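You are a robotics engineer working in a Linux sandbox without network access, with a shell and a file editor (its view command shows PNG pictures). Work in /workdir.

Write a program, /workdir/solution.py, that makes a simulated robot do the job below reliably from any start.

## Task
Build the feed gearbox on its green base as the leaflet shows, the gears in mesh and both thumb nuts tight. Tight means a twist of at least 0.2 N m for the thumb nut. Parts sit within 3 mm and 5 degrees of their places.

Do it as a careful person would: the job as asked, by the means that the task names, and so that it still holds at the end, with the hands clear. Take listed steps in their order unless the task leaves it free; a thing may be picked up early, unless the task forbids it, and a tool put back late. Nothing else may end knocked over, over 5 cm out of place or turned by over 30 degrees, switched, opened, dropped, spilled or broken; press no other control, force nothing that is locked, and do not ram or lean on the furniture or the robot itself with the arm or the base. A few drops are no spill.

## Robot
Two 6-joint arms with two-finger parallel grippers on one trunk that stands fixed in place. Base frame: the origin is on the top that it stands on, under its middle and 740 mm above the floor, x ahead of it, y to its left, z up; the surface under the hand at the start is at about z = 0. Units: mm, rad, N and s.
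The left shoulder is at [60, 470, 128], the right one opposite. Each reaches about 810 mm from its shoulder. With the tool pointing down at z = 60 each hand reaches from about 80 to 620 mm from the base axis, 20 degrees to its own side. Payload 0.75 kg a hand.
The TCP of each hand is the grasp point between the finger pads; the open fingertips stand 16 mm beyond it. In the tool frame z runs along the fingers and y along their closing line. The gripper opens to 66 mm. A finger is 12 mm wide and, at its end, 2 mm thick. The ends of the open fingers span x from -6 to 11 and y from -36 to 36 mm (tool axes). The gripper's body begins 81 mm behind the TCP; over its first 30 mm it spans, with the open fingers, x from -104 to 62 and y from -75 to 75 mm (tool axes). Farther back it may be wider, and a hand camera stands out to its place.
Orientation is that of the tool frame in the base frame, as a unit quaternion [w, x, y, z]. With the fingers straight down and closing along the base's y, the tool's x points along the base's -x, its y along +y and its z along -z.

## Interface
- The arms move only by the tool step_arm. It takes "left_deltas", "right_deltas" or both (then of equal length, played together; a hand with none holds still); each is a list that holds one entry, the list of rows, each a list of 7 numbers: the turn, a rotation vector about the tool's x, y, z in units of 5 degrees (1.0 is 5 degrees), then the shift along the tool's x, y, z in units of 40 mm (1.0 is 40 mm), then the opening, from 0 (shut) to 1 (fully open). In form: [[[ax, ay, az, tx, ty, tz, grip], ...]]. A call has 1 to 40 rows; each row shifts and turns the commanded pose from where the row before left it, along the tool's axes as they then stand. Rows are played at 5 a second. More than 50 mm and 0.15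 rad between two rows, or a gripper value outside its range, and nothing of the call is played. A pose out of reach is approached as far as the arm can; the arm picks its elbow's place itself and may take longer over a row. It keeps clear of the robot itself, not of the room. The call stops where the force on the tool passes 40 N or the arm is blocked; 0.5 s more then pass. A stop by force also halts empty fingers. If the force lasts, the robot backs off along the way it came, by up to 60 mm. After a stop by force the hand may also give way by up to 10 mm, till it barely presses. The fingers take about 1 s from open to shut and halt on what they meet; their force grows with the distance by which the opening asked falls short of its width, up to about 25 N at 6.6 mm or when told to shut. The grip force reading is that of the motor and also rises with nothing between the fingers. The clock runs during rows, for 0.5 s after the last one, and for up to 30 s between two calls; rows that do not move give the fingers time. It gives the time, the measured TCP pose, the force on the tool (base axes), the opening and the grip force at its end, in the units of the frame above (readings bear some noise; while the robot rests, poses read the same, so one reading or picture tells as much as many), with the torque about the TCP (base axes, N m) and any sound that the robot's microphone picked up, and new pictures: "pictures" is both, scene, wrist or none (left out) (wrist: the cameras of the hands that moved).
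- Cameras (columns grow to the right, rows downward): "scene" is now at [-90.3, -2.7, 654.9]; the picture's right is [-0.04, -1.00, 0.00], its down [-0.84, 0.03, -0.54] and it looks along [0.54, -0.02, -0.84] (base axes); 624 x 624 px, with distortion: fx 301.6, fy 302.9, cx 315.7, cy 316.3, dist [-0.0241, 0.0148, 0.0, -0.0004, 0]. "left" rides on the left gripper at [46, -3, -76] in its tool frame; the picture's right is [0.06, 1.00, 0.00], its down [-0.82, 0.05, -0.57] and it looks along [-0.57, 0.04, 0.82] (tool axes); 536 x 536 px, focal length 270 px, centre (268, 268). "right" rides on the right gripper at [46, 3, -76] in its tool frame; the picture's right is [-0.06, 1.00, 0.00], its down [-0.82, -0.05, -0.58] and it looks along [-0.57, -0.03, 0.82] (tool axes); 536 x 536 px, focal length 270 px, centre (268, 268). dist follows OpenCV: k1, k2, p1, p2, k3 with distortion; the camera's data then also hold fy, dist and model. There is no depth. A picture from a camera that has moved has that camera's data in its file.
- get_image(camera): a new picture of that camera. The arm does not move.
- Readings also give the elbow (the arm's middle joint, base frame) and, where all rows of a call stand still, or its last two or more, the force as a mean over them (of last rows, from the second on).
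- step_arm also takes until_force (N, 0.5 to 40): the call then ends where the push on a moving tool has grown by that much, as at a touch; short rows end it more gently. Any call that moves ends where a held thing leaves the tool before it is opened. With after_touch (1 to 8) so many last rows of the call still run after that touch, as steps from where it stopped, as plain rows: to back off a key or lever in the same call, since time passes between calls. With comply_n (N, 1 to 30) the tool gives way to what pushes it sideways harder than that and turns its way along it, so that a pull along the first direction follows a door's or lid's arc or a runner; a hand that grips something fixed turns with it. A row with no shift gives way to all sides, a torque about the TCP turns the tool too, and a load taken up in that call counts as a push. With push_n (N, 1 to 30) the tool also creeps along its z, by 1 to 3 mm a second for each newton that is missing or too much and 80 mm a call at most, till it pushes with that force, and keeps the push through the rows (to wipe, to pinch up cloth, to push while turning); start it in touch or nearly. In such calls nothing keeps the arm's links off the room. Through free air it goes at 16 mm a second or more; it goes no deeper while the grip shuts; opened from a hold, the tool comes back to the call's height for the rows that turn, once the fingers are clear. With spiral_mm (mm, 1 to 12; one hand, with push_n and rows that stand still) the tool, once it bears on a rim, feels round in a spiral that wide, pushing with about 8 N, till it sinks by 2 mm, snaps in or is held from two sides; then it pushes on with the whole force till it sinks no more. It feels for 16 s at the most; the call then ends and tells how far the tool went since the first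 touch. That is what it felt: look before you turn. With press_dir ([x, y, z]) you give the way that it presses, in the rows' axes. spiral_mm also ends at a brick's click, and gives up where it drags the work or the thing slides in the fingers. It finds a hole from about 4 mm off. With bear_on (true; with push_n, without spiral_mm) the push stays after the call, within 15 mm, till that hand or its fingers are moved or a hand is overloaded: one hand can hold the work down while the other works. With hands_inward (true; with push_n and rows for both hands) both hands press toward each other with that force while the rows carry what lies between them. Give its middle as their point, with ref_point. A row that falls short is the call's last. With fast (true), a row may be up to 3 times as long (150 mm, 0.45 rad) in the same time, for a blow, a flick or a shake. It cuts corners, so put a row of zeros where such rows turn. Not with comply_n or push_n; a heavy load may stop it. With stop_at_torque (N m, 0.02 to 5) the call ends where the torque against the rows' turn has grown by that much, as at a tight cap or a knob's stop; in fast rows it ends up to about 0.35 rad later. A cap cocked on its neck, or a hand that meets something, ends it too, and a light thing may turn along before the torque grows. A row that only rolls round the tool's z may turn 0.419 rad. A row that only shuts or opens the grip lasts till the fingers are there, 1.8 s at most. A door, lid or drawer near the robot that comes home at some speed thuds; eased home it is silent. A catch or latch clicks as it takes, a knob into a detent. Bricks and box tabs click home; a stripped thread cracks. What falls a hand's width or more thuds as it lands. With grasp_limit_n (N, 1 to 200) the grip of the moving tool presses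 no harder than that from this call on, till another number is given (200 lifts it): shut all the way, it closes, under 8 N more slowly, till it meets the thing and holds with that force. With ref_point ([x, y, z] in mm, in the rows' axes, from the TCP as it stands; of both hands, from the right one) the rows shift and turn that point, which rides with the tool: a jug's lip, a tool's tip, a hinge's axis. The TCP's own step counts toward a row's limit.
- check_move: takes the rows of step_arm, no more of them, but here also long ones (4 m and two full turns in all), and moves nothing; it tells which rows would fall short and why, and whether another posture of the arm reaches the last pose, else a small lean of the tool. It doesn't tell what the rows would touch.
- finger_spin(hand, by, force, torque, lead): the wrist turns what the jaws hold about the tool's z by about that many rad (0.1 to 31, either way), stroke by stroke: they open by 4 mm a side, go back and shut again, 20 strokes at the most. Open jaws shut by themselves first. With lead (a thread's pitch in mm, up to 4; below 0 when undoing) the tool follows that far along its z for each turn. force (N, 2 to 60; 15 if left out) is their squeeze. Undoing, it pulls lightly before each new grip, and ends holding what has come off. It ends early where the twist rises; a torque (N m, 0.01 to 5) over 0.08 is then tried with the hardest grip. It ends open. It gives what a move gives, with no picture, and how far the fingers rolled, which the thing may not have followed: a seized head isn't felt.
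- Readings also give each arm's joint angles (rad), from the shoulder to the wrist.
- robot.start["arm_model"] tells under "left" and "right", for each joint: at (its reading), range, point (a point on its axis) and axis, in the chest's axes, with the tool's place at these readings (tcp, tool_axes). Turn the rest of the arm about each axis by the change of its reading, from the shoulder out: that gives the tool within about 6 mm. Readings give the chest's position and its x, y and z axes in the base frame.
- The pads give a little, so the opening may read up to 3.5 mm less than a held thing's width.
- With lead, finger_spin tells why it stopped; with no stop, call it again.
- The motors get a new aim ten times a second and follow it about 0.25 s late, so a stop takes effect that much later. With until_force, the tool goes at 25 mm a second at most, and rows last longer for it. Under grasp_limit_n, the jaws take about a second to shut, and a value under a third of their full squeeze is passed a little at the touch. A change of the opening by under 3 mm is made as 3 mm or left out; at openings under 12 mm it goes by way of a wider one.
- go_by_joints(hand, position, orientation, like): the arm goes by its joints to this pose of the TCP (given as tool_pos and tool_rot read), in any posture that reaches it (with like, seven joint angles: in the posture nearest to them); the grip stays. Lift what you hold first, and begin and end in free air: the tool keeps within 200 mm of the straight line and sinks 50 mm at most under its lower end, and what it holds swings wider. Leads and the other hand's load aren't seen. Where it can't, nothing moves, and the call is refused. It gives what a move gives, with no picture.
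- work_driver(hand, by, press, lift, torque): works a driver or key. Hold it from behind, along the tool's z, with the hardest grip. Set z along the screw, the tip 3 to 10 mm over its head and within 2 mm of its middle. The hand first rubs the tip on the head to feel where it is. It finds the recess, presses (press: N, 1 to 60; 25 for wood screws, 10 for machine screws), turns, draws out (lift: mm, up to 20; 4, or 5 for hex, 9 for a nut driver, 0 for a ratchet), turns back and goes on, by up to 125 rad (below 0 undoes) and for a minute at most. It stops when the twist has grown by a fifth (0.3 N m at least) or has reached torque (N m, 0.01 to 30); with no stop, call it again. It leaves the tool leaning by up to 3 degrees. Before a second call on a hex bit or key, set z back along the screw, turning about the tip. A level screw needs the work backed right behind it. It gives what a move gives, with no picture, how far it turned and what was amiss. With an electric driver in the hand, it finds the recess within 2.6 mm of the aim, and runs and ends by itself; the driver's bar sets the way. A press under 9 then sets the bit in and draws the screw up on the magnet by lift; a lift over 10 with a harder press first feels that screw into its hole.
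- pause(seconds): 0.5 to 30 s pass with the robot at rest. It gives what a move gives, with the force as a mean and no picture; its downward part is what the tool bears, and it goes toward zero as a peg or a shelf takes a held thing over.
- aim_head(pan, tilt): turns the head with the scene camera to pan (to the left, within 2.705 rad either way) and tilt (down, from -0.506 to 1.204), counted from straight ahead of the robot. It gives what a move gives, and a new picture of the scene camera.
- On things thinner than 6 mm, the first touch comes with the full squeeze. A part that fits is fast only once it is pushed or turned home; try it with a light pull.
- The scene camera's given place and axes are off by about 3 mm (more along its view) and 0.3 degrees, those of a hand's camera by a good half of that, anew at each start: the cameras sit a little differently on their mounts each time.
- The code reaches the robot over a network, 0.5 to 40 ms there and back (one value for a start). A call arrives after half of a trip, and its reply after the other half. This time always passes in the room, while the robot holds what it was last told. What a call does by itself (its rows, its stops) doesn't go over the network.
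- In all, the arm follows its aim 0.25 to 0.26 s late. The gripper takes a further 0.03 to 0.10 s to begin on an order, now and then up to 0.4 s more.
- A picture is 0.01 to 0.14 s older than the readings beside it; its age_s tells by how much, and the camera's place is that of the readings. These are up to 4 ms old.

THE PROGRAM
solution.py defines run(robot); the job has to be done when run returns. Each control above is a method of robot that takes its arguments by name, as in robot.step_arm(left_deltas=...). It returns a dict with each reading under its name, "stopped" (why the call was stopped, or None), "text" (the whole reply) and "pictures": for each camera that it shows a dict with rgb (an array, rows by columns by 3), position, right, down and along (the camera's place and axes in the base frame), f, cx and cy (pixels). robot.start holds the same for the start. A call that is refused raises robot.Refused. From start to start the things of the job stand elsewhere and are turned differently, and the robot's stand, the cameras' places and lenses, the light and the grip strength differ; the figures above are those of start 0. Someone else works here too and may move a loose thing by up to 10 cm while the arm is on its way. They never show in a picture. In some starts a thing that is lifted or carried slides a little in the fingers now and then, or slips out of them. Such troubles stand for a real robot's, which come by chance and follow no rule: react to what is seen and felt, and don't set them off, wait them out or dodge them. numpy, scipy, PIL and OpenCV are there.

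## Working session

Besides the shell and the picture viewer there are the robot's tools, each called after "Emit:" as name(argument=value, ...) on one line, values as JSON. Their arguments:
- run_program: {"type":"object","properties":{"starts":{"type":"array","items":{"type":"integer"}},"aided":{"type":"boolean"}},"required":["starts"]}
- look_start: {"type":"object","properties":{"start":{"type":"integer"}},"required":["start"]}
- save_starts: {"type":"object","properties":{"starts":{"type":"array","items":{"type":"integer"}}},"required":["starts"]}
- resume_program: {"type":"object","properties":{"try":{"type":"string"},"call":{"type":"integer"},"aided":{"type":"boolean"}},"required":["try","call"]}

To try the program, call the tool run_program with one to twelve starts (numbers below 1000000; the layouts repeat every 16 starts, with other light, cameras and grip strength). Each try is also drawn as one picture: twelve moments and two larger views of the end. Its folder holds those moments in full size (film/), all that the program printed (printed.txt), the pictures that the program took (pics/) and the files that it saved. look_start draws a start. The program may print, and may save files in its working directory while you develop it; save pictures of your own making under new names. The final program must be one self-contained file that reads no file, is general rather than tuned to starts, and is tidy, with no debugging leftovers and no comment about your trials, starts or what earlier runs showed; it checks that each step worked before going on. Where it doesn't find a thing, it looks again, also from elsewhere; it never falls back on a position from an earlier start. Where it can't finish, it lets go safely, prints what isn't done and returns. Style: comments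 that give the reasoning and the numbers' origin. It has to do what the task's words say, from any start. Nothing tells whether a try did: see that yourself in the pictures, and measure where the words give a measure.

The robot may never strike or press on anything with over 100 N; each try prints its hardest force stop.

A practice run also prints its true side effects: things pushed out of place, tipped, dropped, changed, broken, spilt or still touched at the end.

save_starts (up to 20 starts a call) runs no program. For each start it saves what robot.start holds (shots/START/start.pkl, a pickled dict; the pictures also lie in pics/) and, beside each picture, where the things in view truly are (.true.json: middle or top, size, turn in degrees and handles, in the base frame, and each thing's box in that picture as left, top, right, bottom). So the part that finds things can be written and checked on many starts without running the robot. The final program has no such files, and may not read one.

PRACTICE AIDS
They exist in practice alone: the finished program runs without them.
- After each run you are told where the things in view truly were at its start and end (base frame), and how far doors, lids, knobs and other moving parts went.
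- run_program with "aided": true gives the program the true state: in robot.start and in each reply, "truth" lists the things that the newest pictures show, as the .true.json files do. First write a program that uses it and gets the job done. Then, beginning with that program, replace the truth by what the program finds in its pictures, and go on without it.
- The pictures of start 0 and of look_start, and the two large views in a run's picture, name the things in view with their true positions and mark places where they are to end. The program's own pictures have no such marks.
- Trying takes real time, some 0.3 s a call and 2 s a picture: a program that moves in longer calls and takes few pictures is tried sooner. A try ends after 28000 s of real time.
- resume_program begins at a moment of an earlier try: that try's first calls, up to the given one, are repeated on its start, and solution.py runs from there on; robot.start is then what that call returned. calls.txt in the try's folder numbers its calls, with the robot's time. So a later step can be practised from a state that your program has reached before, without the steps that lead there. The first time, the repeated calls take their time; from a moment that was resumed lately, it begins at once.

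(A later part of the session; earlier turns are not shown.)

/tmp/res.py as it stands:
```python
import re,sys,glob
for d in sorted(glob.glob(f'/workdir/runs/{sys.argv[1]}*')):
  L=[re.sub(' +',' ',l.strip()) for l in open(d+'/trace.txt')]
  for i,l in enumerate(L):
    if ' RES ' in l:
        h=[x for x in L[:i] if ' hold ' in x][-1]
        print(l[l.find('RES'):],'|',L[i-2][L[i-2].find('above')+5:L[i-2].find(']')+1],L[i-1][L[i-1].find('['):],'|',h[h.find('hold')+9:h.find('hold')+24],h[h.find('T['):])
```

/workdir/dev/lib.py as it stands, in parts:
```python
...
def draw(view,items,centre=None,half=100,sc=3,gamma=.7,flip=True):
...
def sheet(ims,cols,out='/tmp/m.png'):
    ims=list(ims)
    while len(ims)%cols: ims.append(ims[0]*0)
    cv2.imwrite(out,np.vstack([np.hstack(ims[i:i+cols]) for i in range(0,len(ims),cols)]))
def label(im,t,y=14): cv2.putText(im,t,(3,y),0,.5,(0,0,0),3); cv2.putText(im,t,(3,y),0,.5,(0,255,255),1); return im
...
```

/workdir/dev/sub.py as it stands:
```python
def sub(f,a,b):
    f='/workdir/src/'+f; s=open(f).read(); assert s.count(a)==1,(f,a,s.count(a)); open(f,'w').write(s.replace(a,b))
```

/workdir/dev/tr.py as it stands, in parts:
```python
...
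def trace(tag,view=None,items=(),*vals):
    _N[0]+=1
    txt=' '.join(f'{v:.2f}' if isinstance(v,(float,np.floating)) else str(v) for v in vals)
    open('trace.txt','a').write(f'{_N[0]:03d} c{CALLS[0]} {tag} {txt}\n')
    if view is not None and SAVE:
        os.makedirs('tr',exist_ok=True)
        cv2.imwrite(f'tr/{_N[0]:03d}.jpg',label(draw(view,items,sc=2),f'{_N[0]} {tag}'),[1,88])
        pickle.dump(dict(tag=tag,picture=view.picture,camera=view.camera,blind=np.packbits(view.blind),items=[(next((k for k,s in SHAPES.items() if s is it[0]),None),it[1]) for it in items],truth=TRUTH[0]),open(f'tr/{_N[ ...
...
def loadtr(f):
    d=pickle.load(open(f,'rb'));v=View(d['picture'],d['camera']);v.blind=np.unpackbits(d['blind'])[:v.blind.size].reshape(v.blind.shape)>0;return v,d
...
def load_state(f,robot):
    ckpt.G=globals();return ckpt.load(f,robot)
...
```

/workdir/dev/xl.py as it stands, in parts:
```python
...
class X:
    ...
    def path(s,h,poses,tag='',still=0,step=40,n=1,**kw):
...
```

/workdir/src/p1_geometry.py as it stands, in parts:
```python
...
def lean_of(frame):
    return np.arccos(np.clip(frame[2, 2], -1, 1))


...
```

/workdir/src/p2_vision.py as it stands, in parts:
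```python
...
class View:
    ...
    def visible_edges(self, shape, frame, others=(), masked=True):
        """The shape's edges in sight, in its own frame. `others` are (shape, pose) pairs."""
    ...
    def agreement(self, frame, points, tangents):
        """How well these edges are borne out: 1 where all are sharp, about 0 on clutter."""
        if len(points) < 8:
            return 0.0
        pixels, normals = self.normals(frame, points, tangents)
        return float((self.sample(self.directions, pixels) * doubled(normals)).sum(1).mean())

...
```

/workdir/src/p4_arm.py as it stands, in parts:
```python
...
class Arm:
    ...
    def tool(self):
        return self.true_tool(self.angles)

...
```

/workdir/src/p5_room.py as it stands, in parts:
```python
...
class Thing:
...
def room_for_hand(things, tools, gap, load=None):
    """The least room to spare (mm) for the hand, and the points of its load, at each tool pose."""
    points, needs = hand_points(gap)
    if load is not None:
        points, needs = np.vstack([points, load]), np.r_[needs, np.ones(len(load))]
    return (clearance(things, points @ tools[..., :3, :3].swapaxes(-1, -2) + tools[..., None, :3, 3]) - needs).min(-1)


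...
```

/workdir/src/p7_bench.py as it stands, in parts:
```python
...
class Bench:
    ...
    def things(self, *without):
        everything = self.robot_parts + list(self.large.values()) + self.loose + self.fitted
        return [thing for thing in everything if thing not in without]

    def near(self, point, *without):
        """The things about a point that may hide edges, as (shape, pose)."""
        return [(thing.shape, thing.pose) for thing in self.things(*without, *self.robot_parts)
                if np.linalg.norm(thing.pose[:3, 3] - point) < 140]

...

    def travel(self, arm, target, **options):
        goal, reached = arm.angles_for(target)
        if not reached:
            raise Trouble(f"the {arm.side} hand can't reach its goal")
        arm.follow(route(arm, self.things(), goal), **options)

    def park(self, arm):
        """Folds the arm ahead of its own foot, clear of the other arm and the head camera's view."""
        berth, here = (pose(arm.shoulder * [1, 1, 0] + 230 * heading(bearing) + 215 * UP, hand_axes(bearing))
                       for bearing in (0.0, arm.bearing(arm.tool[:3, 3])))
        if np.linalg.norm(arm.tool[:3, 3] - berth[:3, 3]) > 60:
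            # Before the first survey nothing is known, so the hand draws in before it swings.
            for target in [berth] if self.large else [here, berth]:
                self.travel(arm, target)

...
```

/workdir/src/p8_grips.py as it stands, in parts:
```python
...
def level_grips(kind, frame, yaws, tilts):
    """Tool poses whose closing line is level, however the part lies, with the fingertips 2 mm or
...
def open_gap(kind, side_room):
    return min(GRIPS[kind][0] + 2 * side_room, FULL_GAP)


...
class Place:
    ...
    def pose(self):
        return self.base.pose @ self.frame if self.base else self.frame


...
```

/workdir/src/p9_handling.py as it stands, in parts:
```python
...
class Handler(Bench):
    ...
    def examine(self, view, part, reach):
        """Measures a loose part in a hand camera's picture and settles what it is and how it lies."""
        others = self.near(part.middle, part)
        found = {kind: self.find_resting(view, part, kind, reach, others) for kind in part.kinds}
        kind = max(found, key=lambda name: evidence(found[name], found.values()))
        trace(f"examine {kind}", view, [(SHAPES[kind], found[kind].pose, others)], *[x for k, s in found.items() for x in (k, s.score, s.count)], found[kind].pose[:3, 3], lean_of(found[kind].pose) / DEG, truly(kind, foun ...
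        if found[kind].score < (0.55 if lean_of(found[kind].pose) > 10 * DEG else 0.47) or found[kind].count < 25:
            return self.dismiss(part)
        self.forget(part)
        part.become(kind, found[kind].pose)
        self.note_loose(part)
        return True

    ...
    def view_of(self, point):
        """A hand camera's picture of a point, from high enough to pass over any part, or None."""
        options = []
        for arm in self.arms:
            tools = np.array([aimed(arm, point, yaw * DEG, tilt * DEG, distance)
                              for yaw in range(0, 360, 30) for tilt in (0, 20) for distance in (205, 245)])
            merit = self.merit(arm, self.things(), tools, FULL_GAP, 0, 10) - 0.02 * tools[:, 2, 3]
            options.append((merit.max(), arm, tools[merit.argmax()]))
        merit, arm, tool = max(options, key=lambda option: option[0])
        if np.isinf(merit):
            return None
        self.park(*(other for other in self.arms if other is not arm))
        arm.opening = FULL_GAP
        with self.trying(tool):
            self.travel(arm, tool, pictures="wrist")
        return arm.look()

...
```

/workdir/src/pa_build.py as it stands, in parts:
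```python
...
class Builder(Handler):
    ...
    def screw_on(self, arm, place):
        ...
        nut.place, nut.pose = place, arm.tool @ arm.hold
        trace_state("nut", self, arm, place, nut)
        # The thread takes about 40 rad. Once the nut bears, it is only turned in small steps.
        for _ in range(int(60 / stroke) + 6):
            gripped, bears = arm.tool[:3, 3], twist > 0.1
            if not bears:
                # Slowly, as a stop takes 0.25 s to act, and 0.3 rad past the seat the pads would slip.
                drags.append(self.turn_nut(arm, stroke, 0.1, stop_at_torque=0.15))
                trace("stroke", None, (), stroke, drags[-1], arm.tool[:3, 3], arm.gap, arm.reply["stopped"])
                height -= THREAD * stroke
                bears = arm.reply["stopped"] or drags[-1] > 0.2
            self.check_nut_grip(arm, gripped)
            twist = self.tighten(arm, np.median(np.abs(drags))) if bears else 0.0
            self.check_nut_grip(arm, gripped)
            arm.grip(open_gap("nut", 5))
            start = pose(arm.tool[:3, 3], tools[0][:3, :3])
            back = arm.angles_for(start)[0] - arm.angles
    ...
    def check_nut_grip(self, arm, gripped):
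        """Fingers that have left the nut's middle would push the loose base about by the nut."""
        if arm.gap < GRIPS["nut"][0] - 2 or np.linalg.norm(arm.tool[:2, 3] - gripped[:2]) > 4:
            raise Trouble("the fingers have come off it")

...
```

```bash
cd /workdir; ls runs | tail -12; sed -n 735,790p runs/027_start52/trace.txt | sed 's/  */ /g' | cut -c1-200; cat dev/tr.py | head -80
```

```text
022_start50
022_start51
023_start48
023_start50
024_start48
024_start49
024_start50
025_start50
025_start51
026_start50
027_start52
027_start54
735 c644 register 0.91 81 [ 0.34 -0.03 0.32 -0.04 0.06 0.04]
736 c645 hold nut 0.61 0.61 [-0.3 0.07 1.11 0.16 -0.09 -0.02] 26.90 T[-1, 4, -1] tilt 1
737 c645 register 0.91 73 [-0.34 0.13 0.04 0.04 0.02 -0.05]
738 c648 above [ 0.8 -0.01 12.66] 0.46 [-4.7 -9.5 -2.2]
739 c649 sink 3 r1.0 [-0.67 1.12 8.91] 0.84 [-1.2 -7.2 7.6]
740 c649 hold nut 0.64 0.64 [-0.59 0.04 1.66 -0. -0.38 -0.01] 26.20 T[-2, 3, -2] tilt 0
741 c649 register 0.91 67 [-0.11 0.01 -0.36 0. -0.03 -0.14]
742 c649 nut on [-0.49 0.93 8.73] 0.53 [-1.2 -7.2 7.6]
743 c650 stroke 3.90 0.10 [228.69 4.78 91.7 ] 26.20 None
744 c650 TROUBLE the fingers have come off it
745 c656 register 0.82 128 [-0.12 0.49 -0.01 -0.11 0.01 -0.08]
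746 c656 released 0.73 108 [ 0.46 -0.87 2.46] T[0, 4, 3] tilt 0
747 c656 AGAIN 
748 c662 closed 27.00 [0.44 0.4 1.66]
749 c663 stroke 3.90 0.11 [231.57 3.95 82.33] 27.00 None
750 c665 register 0.69 72 [-0.27 -0.03 0.22 0.11 -0.15 0.11]
751 c665 nut seen 0.64 [-0.01 0.57 5.64] 0.00 T[-1, 3, -1] tilt 0
752 c669 stroke 3.90 0.14 [229.4 4.67 89.96] 26.20 None
753 c671 register 0.68 85 [ 0.04 -0.08 -1.34 -0.31 0.13 -0.13]
754 c671 nut seen 0.70 [-0.25 0.38 6.59] 0.00 T[-1, 3, -1] tilt 0
755 c674 stroke 3.90 0.11 [229.69 4.47 86.08] 26.90 None
756 c676 register 0.67 81 [ 0.02 -0.12 0. -0.04 -0.15 -0.05]
757 c676 nut seen 0.69 [-0.31 0.83 6.22] 0.00 T[-2, 3, -2] tilt 0
758 c680 stroke 3.90 0.13 [229.29 4.67 87.26] 26.20 None
759 c682 register 0.60 81 [ 0.33 0.01 -0. 0.05 0.11 0.02]
760 c682 nut seen 0.73 [-0.41 0.65 5.66] 0.00 T[-2, 3, -2] tilt 0
761 c686 stroke 3.90 0.09 [228. 5.04 86.9 ] 26.20 None
762 c686 TROUBLE the fingers have come off it
763 c692 register 0.86 128 [-0.24 -0.1 1.25 0.37 -0.02 0.09]
764 c692 released 0.74 108 [ 0.21 -0.08 1.4 ] T[-1, 4, 0] tilt 0
765 c692 AGAIN 
766 c698 closed 26.90 [ 0.72 0.34 -0.16]
767 c699 stroke 3.90 0.12 [231.16 3.97 82.95] 27.00 None
768 c701 register 0.67 60 [-0.09 -0.15 -0.85 -0.42 -0.19 -0.15]
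769 c701 nut seen 0.71 [-0.05 0.67 3.06] 0.00 T[-1, 3, -1] tilt 0
770 c706 stroke 3.90 0.16 [230.88 4.26 84.01] 26.20 None
771 c708 register 0.64 78 [-0.06 -0.08 -0.41 0.06 0.13 0.05]
772 c708 nut seen 0.69 [-0.35 0.81 3.06] 0.00 T[-1, 3, -1] tilt 0
773 c712 stroke 3.90 0.10 [229.36 4.64 82.7 ] 26.90 None
774 c714 register 0.65 82 [-0.09 0.31 0.45 -0.06 -0.12 -0.11]
775 c714 nut seen 0.68 [-0.17 1.06 2.11] 0.00 T[-2, 3, -2] tilt 0
776 c718 stroke 3.90 -0.17 [229.59 3.57 83.44] 26.20 stopped in row 31 (right hand): the torque grew by the amount asked; the commanded pose is now the measured one
777 c719 twist 0.27 [229.59 3.57 83.44] 26.20
778 c720 twist 0.37 [229.49 3.56 83.44] 26.20
779 c722 register 0.70 87 [ 0.3 -0.03 0.76 0.11 0.01 0.18]
780 c722 nut seen 0.72 [-0.17 0.73 0.81] 0.32 T[-2, 3, -1] tilt 0
781 c725 DONE 
# development tracing (stripped from the final build)
_N=[0];LOG=[];_T0=time.time();SAVE=True
def trace(tag,view=None,items=(),*vals):
    _N[0]+=1
    txt=' '.join(f'{v:.2f}' if isinstance(v,(float,np.floating)) else str(v) for v in vals)
    open('trace.txt','a').write(f'{_N[0]:03d} c{CALLS[0]} {tag} {txt}\n')
    if view is not None and SAVE:
        os.makedirs('tr',exist_ok=True)
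        cv2.imwrite(f'tr/{_N[0]:03d}.jpg',label(draw(view,items,sc=2),f'{_N[0]} {tag}'),[1,88])
        pickle.dump(dict(tag=tag,picture=view.picture,camera=view.camera,blind=np.packbits(view.blind),items=[(next((k for k,s in SHAPES.items() if s is it[0]),None),it[1]) for it in items],truth=TRUTH[0]),open(f'tr/{_N[0]:03d}.pkl','wb'))
CALLS=[0];TRUTH=[None]
class Spy:
    def __init__(s,robot): s._r=robot;s.start=robot.start;s.Refused=robot.Refused
    def __getattr__(s,n):
        f=getattr(s._r,n)
        def g(**k):
            r=f(**k);CALLS[0]+=1
            if r.get('truth'): TRUTH[0]=r['truth']
            return r
        return g
def loadtr(f):
    d=pickle.load(open(f,'rb'));v=View(d['picture'],d['camera']);v.blind=np.unpackbits(d['blind'])[:v.blind.size].reshape(v.blind.shape)>0;return v,d
def trace_move(arm,start,path,lead):
    pickle.dump(dict(side=arm.side,call=CALLS[0],start=start,path=np.array(path),lead=lead,slack=arm.slack,end=arm.angles,cmd=arm.solve(arm.command,arm.angles)[0],clock=arm.reply['clock'],force=arm.reply[arm.side+'_wrist_force'],part=arm.part.kind if arm.part else None),open('moves.pkl','ab'))
sys.path.insert(0,'/workdir/dev');import ckpt
def trace_state(tag,*o):
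    ckpt.G=globals();os.makedirs('ck',exist_ok=True);ckpt.save(o,f'ck/{CALLS[0]:03d}_{tag}.pkl')
def load_state(f,robot):
    ckpt.G=globals();return ckpt.load(f,robot)
def truly(kind,F):
    if not TRUTH[0]: return ''
    c=carry(F,[0,0,SHAPES[kind].corners()[:,2].max()/2]);L=[t for t in truth_list({'truth':TRUTH[0]}) if KINDS[t['name']]==kind]
    if not L: return 'T none'
    t=min(L,key=lambda t:np.linalg.norm(t['centre']-c));return f"T{(t['centre']-c).round().astype(int).tolist()} tilt {t['tilt']}"
def trace_pose(tag,b,arm,place):
    F=inverse(place.pose)@arm.tool@arm.hold
    trace(tag,None,(),F[:3,3],lean_of(F)/DEG,np.array(arm.reply[arm.side+'_wrist_force']))
```

```bash
cd /workdir; ls runs/027_start54/ck | tr '\n' ' '; grep -an "TROUBLE\|DROP\|EXC" runs/027_start54/trace.txt | cut -c1-160 | head -20; cat dev/res.py; cat dev/sub.py; cat dev/lib.py | head -30; cat dev/ckpt.py
```

```text
019_step0.pkl 036_step1.pkl 056_step2.pkl 075_step3.pkl 095_step4.pkl 107_trouble.pkl 125_trouble.pkl 133_trouble.pkl 141_trouble.pkl 149_trouble.pkl 157_trouble.pkl 165_trouble.pkl 173_trouble.pkl 78:078 c105 DROP pinion [ 269.16 -214.64  131.09]
79:079 c107 TROUBLE it slipped out of the fingers
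99:099 c125 TROUBLE no hand can get at it
106:106 c133 TROUBLE no hand can get at it
113:113 c141 TROUBLE no hand can get at it
120:120 c149 TROUBLE no hand can get at it
127:127 c157 TROUBLE no hand can get at it
134:134 c165 TROUBLE no hand can get at it
141:141 c173 TROUBLE no hand can get at it
142:142 c173 EXC Traceback (most recent call last):
exec(open('/workdir/dev/drop.py').read().split('def run(')[0])
def run(robot):
    robot=Spy(robot);b,*rest=load_state(CK,robot);CALLS[0]=int(os.path.basename(CK)[:3])
    b.__class__=Dropper if DROP else Builder
    if not hasattr(b,'rng'): b.rng=np.random.default_rng(1)
    try:
        if rest:
            place=rest[0];place.tilts=TILTS[:1] if place.kind=='nut' else TILTS
            b.release(place);b.fit_part(place)
        if UPTO>len(b.fitted):
            del STEPS[UPTO:];b.build(len(b.fitted))
    except Exception:
        import traceback;trace('EXC',None,(),traceback.format_exc()[-700:])
def sub(f,a,b):
    f='/workdir/src/'+f; s=open(f).read(); assert s.count(a)==1,(f,a,s.count(a)); open(f,'w').write(s.replace(a,b))
import glob,pickle,json,sys,os,time
for _f in sorted(glob.glob('/workdir/src/p*.py')): exec(compile(open(_f).read(),_f,'exec'))
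np.set_printoptions(precision=2,suppress=True,linewidth=170)
def draw(view,items,centre=None,half=100,sc=3,gamma=.7,flip=True):
    im=np.clip((view.rgb[...,::-1]/255.)**gamma*270,0,255).astype(np.uint8)
    im=cv2.resize(im,None,fx=sc,fy=sc,interpolation=cv2.INTER_CUBIC); 
    cols=[(255,0,255),(0,255,0),(255,255,0),(0,0,255)]
    for k,it in enumerate(items):
        sh,fr=it[:2]; P,T=view.visible_edges(sh,fr,it[2] if len(it)>2 else ())
        for u in (view.project(carry(fr,P))+.5)*sc-.5: cv2.circle(im,(int(round(u[0])),int(round(u[1]))),1+(sc>3),cols[k%4],-1)
    if centre is not None:
        u=np.clip(view.project(np.array(centre,float)),half,view.size-half).astype(int); im=im[(u[1]-half)*sc:(u[1]+half)*sc,(u[0]-half)*sc:(u[0]+half)*sc]
    return im[::-1,::-1].copy() if flip else im
def sheet(ims,cols,out='/tmp/m.png'):
    ims=list(ims)
    while len(ims)%cols: ims.append(ims[0]*0)
    cv2.imwrite(out,np.vstack([np.hstack(ims[i:i+cols]) for i in range(0,len(ims),cols)]))
def label(im,t,y=14): cv2.putText(im,t,(3,y),0,.5,(0,0,0),3); cv2.putText(im,t,(3,y),0,.5,(0,255,255),1); return im
def q2R(q): return Rotation.from_quat([q[1],q[2],q[3],q[0]]).as_matrix()
def rectify(v,F,z,half,res=8,gamma=.7):
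    g=(np.arange(int(2*half*res))+.5)/res-half
    X,Y=np.meshgrid(g,-g); P=np.stack([X,Y,np.full_like(X,z)],-1)
    u=v.project(carry(F,P)).astype(np.float32)
    im=cv2.remap(v.rgb,u,None,cv2.INTER_CUBIC)
    return np.clip((np.clip(im[...,::-1],0,255)/255.)**gamma*270,0,255).astype(np.uint8)
import pickle
G={}
def mk(n): return G[n].__new__(G[n])
class P(pickle.Pickler):
    def persistent_id(s,o):
        n=type(o).__name__
        if n=='Spy': return 'robot'
        if n=='Shape':
            for k,v in G['SHAPES'].items():
                if v is o: return k
    def reducer_override(s,o):
        n=type(o).__name__
        if not isinstance(o,type) and G.get(n) is type(o):
            d=dict(o.__dict__)
            if 'reply' in d: d['reply']={k:v for k,v in d['reply'].items() if k!='pictures'}
            return mk,(n,),d
        return NotImplemented
def save(o,f): P(open(f,'wb')).dump(o)
def load(f,robot):
    u=pickle.Unpickler(open(f,'rb'));u.persistent_load=lambda k:robot if k=='robot' else G['SHAPES'][k];return u.load()
```

```bash
cd /workdir; cat > /tmp/e1.py <<'EOF'
exec(open('/workdir/dev/sub.py').read())
sub('p7_bench.py','''                if np.linalg.norm(thing.pose[:3, 3] - point) < 140]''','''                if np.linalg.norm(thing.pose[:3, 3] - point) < max(140, 60 + thing.size)]''')
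sub('p7_bench.py','''    def travel(self, arm, target, **options):
        goal, reached''','''    def travel(self, arm, target, **options):
        """Takes a hand to a true pose. The arms share the middle of the table, so only one is out at a time."""
        self.park(next(other for other in self.arms if other is not arm))
        self.sweep(arm, target, **options)

    def sweep(self, arm, target, **options):
        goal, reached''')
sub('p7_bench.py','''else [here, berth]:
                self.travel(arm, target)''','''else [here, berth]:
                self.sweep(arm, target)''')
sub('p9_handling.py','''        self.park(*(other for other in self.arms if other is not arm))
''','')
sub('p9_handling.py','''        if found[kind].score < (0.55 if lean_of(found[kind].pose) > 10 * DEG else 0.47) or found[kind].count < 25:
''','''        # Clutter agrees by up to 0.3 with a ring of teeth, 0.45 with plain circles, and more once they may lean.
        least = 0.55 if lean_of(found[kind].pose) > 10 * DEG else 0.36 if SHAPES[kind].teeth else 0.47
        if found[kind].score < least or found[kind].count < 25:
''')
sub('pa_build.py','''np.linalg.norm(arm.tool[:2, 3] - gripped[:2]) > 4:''','''np.linalg.norm(arm.tool[:2, 3] - gripped[:2]) > 6:''')
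sub('pa_build.py','''trace("stroke", None, (), stroke, drags[-1], arm.tool[:3, 3],''','''trace("stroke", None, (), stroke, drags[-1], arm.tool[:3, 3] - gripped,''')
EOF
python3 /tmp/e1.py
cat > /tmp/t1.py <<'EOF'
for f in('lib','aid','tr'): exec(open(f'/workdir/dev/{f}.py').read())
Dropper=Builder
class R: Refused=Exception
b,place=load_state('/workdir/runs/027_start54/ck/125_trouble.pkl',R())
part=[p for p in b.identified if p.kind=='pinion'][0]
print(part.pose, lean_of(part.pose)/DEG)
top = part.pose[:3, 2]
for dy in (0,-20,20,-30,30):
  yaws = np.arctan2(top[1], top[0]) + np.arange(24)[::12] * np.pi / 12+dy*DEG
  tools=level_grips(part.kind,part.pose,yaws,TILTS)
  for g in (4,2.5):
    for t in b.things():
        r=room_for_hand([t],tools,open_gap('pinion',g))
        if r.max()<0.9 and t.kind!='pole': print(dy,g,t.kind,r.round(1).max())
    print(dy,g,room_for_hand(b.things(),tools,open_gap('pinion',g)).round(1))
EOF
python3 /tmp/t1.py; sed -n 80,99p runs/027_start54/trace.txt | cut -c1-170
```

```text
[[  -0.      1.     -0.    244.2 ]
 [   0.4    -0.     -0.91 -204.31]
 [  -0.91   -0.     -0.4    41.36]
 [   0.      0.      0.      1.  ]] 113.81155417165964
0 4 pinion 0.1
0 4 [-2.3 -2.3 -2.3 -2.1 -2.1 -2.3 -2.3 -1.7 -1.7 -2.6 -4.5 -1.2 -1.2 -4.9 -9.7  0.1 -1.1 -7.9]
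0 2.5 pinion -0.1
0 2.5 [-3.8 -3.1 -3.8 -2.7 -3.6 -3.1 -3.5 -2.1 -3.2 -3.4 -4.5 -1.2 -2.5 -4.9 -9.7 -0.1 -1.4 -7.9]
-20 4 pinion -3.7
-20 4 [-6.2 -6.1 -6.3 -5.8 -6.2 -6.1 -5.8 -5.1 -5.6 -5.8 -7.4 -4.3 -5.3 -7.2 -8.4 -3.7 -5.3 -8.5]
-20 2.5 pinion -4.1
-20 2.5 [-6.7 -6.8 -6.8 -6.6 -6.9 -6.9 -7.2 -6.  -6.9 -6.6 -7.4 -5.2 -5.9 -7.2 -9.5 -4.1 -4.9 -9.8]
20 4 pinion -3.7
20 4 [ -6.2  -6.1  -6.3  -5.8  -6.2  -6.1  -5.8  -5.1  -5.6  -5.8  -5.   -4.3  -5.3 -11.   -5.4  -3.7  -5.3 -11.9]
20 2.5 pinion -4.1
20 2.5 [ -6.7  -6.8  -6.8  -6.6  -6.9  -6.9  -7.2  -6.   -6.9  -6.6  -6.3  -5.2  -5.9 -11.   -6.6  -4.1  -4.9 -11.9]
-30 4 pinion -4.9
-30 4 [-5.7 -5.8 -4.9 -6.  -6.3 -5.8 -5.3 -6.5 -6.7 -6.1 -6.  -6.3 -6.9 -6.7 -7.3 -5.4 -6.9 -6. ]
-30 2.5 pinion -5.4
-30 2.5 [-5.4 -6.4 -5.5 -6.7 -5.6 -6.5 -6.1 -7.2 -6.  -6.8 -6.7 -6.8 -6.7 -7.3 -7.3 -5.8 -6.5 -6.5]
30 4 pinion -4.9
30 4 [-5.7 -5.8 -4.9 -6.  -6.3 -5.8 -5.3 -6.5 -6.7 -6.1 -6.  -6.3 -6.9 -9.2 -7.3 -5.4 -6.9 -7.9]
30 2.5 pinion -5.4
30 2.5 [-5.4 -6.4 -5.5 -6.7 -5.6 -6.5 -6.1 -7.2 -6.  -6.8 -6.7 -6.8 -6.7 -9.2 -7.3 -5.8 -6.5 -7.9]
080 c111 suspects [[260, -275, 9], [246, -226, 0], [230, -222, 0], [203, -346, 10], [269, -213, 0]]
081 c112 register 0.86 164 [-0.25  0.13  0.16  0.13 -0.04 -0.01]
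082 c112 released 0.06 96 [ 0.88 -0.01 -0.25] T[17, -166, -21] tilt 113
083 c115 ways [(0, 0.14, 148), (91, 0.3, 156), (112, 0.38, 135)]
084 c115 hunt pinion [ 260.38 -275.53   22.1 ] 0.38 135 [ 245.55 -248.94   25.05] 111.93 T[-2, 23, -11] tilt 113
085 c115 ways [(0, 0.23, 151), (90, 0.38, 139), (90, 0.34, 115), (90, 0.45, 93), (112, 0.47, 121), (112, 0.44, 122), (114, 0.64, 139)]
086 c115 hunt pinion [ 246.42 -226.94   13.  ] 0.64 139 [ 244.19 -216.21   36.11] 113.81 T[0, -10, -22] tilt 113
087 c115 ways [(28, 0.41, 57), (90, 0.32, 156), (90, 0.53, 33), (90, 0.5, 100), (112, 0.47, 121), (112, 0.45, 123), (114, 0.64, 139)]
088 c115 hunt pinion [ 230.5  -222.95   13.  ] 0.64 139 [ 242.47 -216.2    36.17] 113.83 T[2, -10, -22] tilt 113
089 c116 ways [(26, 0.58, 133), (91, 0.4, 136), (92, 0.47, 158), (113, 0.05, 90), (113, 0.24, 123)]
090 c116 hunt pinion [ 203.92 -346.84   23.  ] 0.58 133 [ 213.58 -350.12   12.62] 26.34 T[30, 124, 1] tilt 113
091 c117 ways [(0, 0.16, 100), (90, 0.34, 75), (91, 0.37, 156), (113, 0.32, 107), (113, 0.23, 133)]
092 c117 hunt pinion [ 269.07 -213.74   13.  ] 0.37 156 [ 282.56 -196.61   37.37] 91.30 T[-39, -29, -23] tilt 113
093 c119 survey [('pinion', [244, -204])]
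094 c122 survey [('pinion', [176, -450]), ('pinion', [272, -471])]
095 c123 ways [(0, 0.13, 163), (90, 0.53, 79), (90, 0.52, 108), (113, 0.19, 110), (113, 0.2, 125)]
096 c123 ways [(0, 0.2, 97), (74, 0.29, 152), (74, 0.33, 142), (90, 0.42, 159), (90, 0.59, 149), (180, 0.25, 146), (180, 0.24, 149)]
097 c123 examine bush pinion 0.52 108 bush 0.59 149 [ 161.98 -434.12   21.37] 89.97 T[86, 537, 9] tilt 0
098 c125 survey []
099 c125 TROUBLE no hand can get at it
```

```bash
cd /workdir; cat /tmp/v1.py; python3 /tmp/v1.py 027_start54:86 027_start54:90; grep -a "pinion" runs/027_start52/trace.txt | sed -n 1,30p | cut -c1-170
```

```text
for f in('lib','aid','tr'): exec(open(f'/workdir/dev/{f}.py').read())
ims=[]
for a in sys.argv[1:]:
    d,n=a.split(':');v,p=loadtr(f'/workdir/runs/{d}/tr/{int(n):03d}.pkl');k,F=p['items'][0]
    c=Thing(k,F).middle;ims.append(label(draw(v,[(SHAPES[k],F)],c,65,4),a))
sheet(ims,3)
108 c129 survey [('pinion', [188, -248])]
109 c130 examine pinion pinion 0.82 147 bush 0.70 116 [ 193.81 -250.22    8.59] 0.62 T[-1, 4, 1] tilt 0
110 c131 examine pinion pinion 0.81 149 [ 193.69 -250.02    8.68] 0.48 T[-1, 4, 1] tilt 0
112 c135 hold pinion 0.73 0.73  [-0.72  0.02  1.27 -0.03  0.29  0.39] 19.00 T[0, 3, 2] tilt 0
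113 c137 DROP pinion [ 233.36 -187.76  107.16]
119 c147 hunt pinion [ 193.59 -249.98   21.68] 0.46 156 [ 198.48 -228.51   25.51] 91.63 T[27, 48, -3] tilt 0
121 c147 hunt pinion [ 229.4  -190.08   23.  ] 0.59 148 [ 226.4  -185.91   22.4 ] 0.27 T[-1, 5, 1] tilt 0
123 c147 hunt pinion [ 213.72 -182.24   23.  ] 0.59 148 [ 226.4  -185.9    22.41] 0.29 T[-1, 5, 1] tilt 0
125 c147 hunt pinion [ 233.45 -187.35   23.  ] 0.59 148 [ 226.42 -185.88   22.36] 0.28 T[-1, 5, 1] tilt 0
126 c149 survey [('pinion', [226, -185])]
128 c150 examine pinion pinion 0.75 148 [ 227.02 -185.61   10.27] 0.35 T[-2, 5, 0] tilt 0
130 c151 examine pinion pinion 0.71 148 [ 226.94 -185.73   10.5 ] 0.37 T[-2, 5, -1] tilt 0
132 c156 hold pinion 0.68 0.68  [-0.96 -0.15  1.26 -0.12 -0.7  -0.75] 18.90 T[-2, 6, -1] tilt 1
133 c157 hold pinion 0.60 0.60  [-1.1  -0.14  1.41  0.03 -0.48 -0.23] 18.90 T[-2, 6, 1] tilt 1
135 c158 hold pinion 0.62 0.62  [-0.82 -0.15  0.94 -0.08 -0.14 -0.09] 18.90 T[-2, 5, 1] tilt 0
```

View /tmp/m.png

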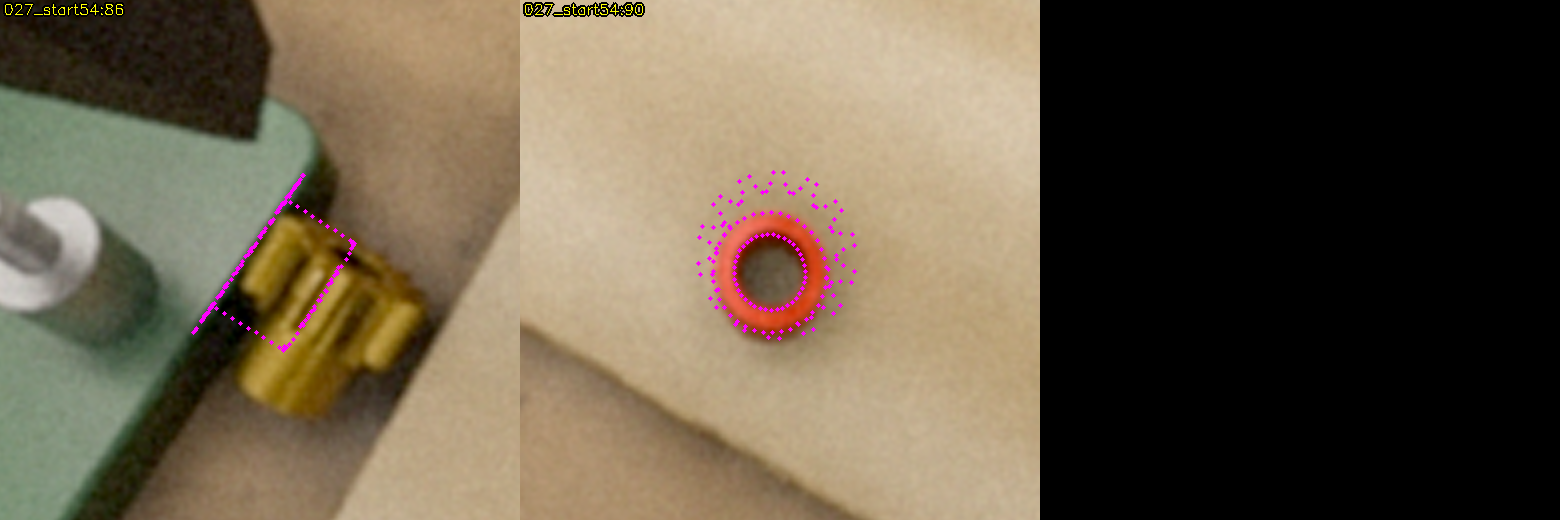

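```bash
cd /workdir; cat > /tmp/t2.py <<'EOF'
for f in('lib','aid','tr'): exec(open(f'/workdir/dev/{f}.py').read())
import re,collections
W={'brass':np.array([-.5,1.5,-1]),'red':np.array([1,-1,0])}
rows=collections.defaultdict(list)
for d in sorted(glob.glob('/workdir/runs/0[12]*')):
    if not os.path.exists(d+'/trace.txt'): continue
    seen=set()
    for l in open(d+'/trace.txt',errors='ignore'):
        m=re.match(r'(\d+) c\d+ examine (pinion|bush|collar) ',l)
        if not m or not os.path.exists(f'{d}/tr/{m[1]}.pkl') or (m[2] in seen): continue
        seen.add(m[2])
        try: v,p=loadtr(f'{d}/tr/{m[1]}.pkl')
        except Exception: continue
        k,F=p['items'][0]
        if k is None: continue
        P,T=v.visible_edges(SHAPES[k],F);s0=v.agreement(F,P,T)
        if s0<0.55: continue
        logs=np.log(cv2.blur(v.rgb,(3,3))+6);c=logs@W['red' if k=='collar' else 'brass']
        ok=~v.blind
        c=c-np.median(c[ok])
        r=[]
        D=v.directions
        for th in(.3,.4,.5,.6):
            mask=cv2.dilate(np.uint8(c>th),np.ones((9,9),np.uint8));v.directions=D*mask[...,None];r+=[v.agreement(F,P,T)/s0]
        rows[k].append(r+[((c>th)&ok).mean()*100 for th in (.3,.4,.5,.6)])
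for k,r in rows.items():
    r=np.array(r);print(k,len(r),'min',r.min(0),'p10',np.percentile(r,10,axis=0),'max',r.max(0))
EOF
python3 /tmp/t2.py
```

```text
pinion 30 min [0.75 0.64 0.59 0.53 0.78 0.6  0.41 0.32] p10 [0.9  0.83 0.77 0.75 1.02 0.72 0.55 0.41] max [1.   1.   1.   1.   4.97 3.28 2.64 2.25]
collar 26 min [1.   0.99 0.92 0.89 0.44 0.4  0.35 0.31] p10 [1.   1.   1.   1.   0.45 0.42 0.39 0.36] max [1.   1.   1.   1.   2.93 0.79 0.73 0.7 ]
bush 23 min [0.   0.   0.   0.   0.1  0.02 0.01 0.  ] p10 [0.77 0.72 0.65 0.6  1.48 0.72 0.59 0.39] max [1.   1.   1.   0.97 4.16 2.43 2.21 1.84]
```

```bash
cd /workdir; cat > /tmp/t3.py <<'EOF'
for f in('lib','aid','tr'): exec(open(f'/workdir/dev/{f}.py').read())
import re,collections
ims=[]
for d in sorted(glob.glob('/workdir/runs/0[12]*')):
    if not os.path.exists(d+'/trace.txt'): continue
    seen=set()
    for l in open(d+'/trace.txt',errors='ignore'):
        m=re.match(r'(\d+) c\d+ examine (pinion|bush) ',l)
        if not m or not os.path.exists(f'{d}/tr/{m[1]}.pkl') or (m[2] in seen): continue
        seen.add(m[2])
        try: v,p=loadtr(f'{d}/tr/{m[1]}.pkl')
        except Exception: continue
        k,F=p['items'][0]
        if k is None: continue
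        P,T=v.visible_edges(SHAPES[k],F);s0=v.agreement(F,P,T)
        if s0<0.55: continue
        logs=np.log(cv2.blur(v.rgb,(3,3))+6);c=logs@np.array([-.5,1.5,-1]);c=c-np.median(c[~v.blind])
        mask=cv2.dilate(np.uint8(c>.3),np.ones((9,9),np.uint8));v.directions=v.directions*mask[...,None];r=v.agreement(F,P,T)/s0
        if r<0.93: ims.append(label(draw(v,[],Thing(k,F).middle,40,3),f'{d[-11:]}:{m[1]} {r:.2f}'))
sheet(ims,5)
EOF
python3 /tmp/t3.py
```

```text
(no output)
```

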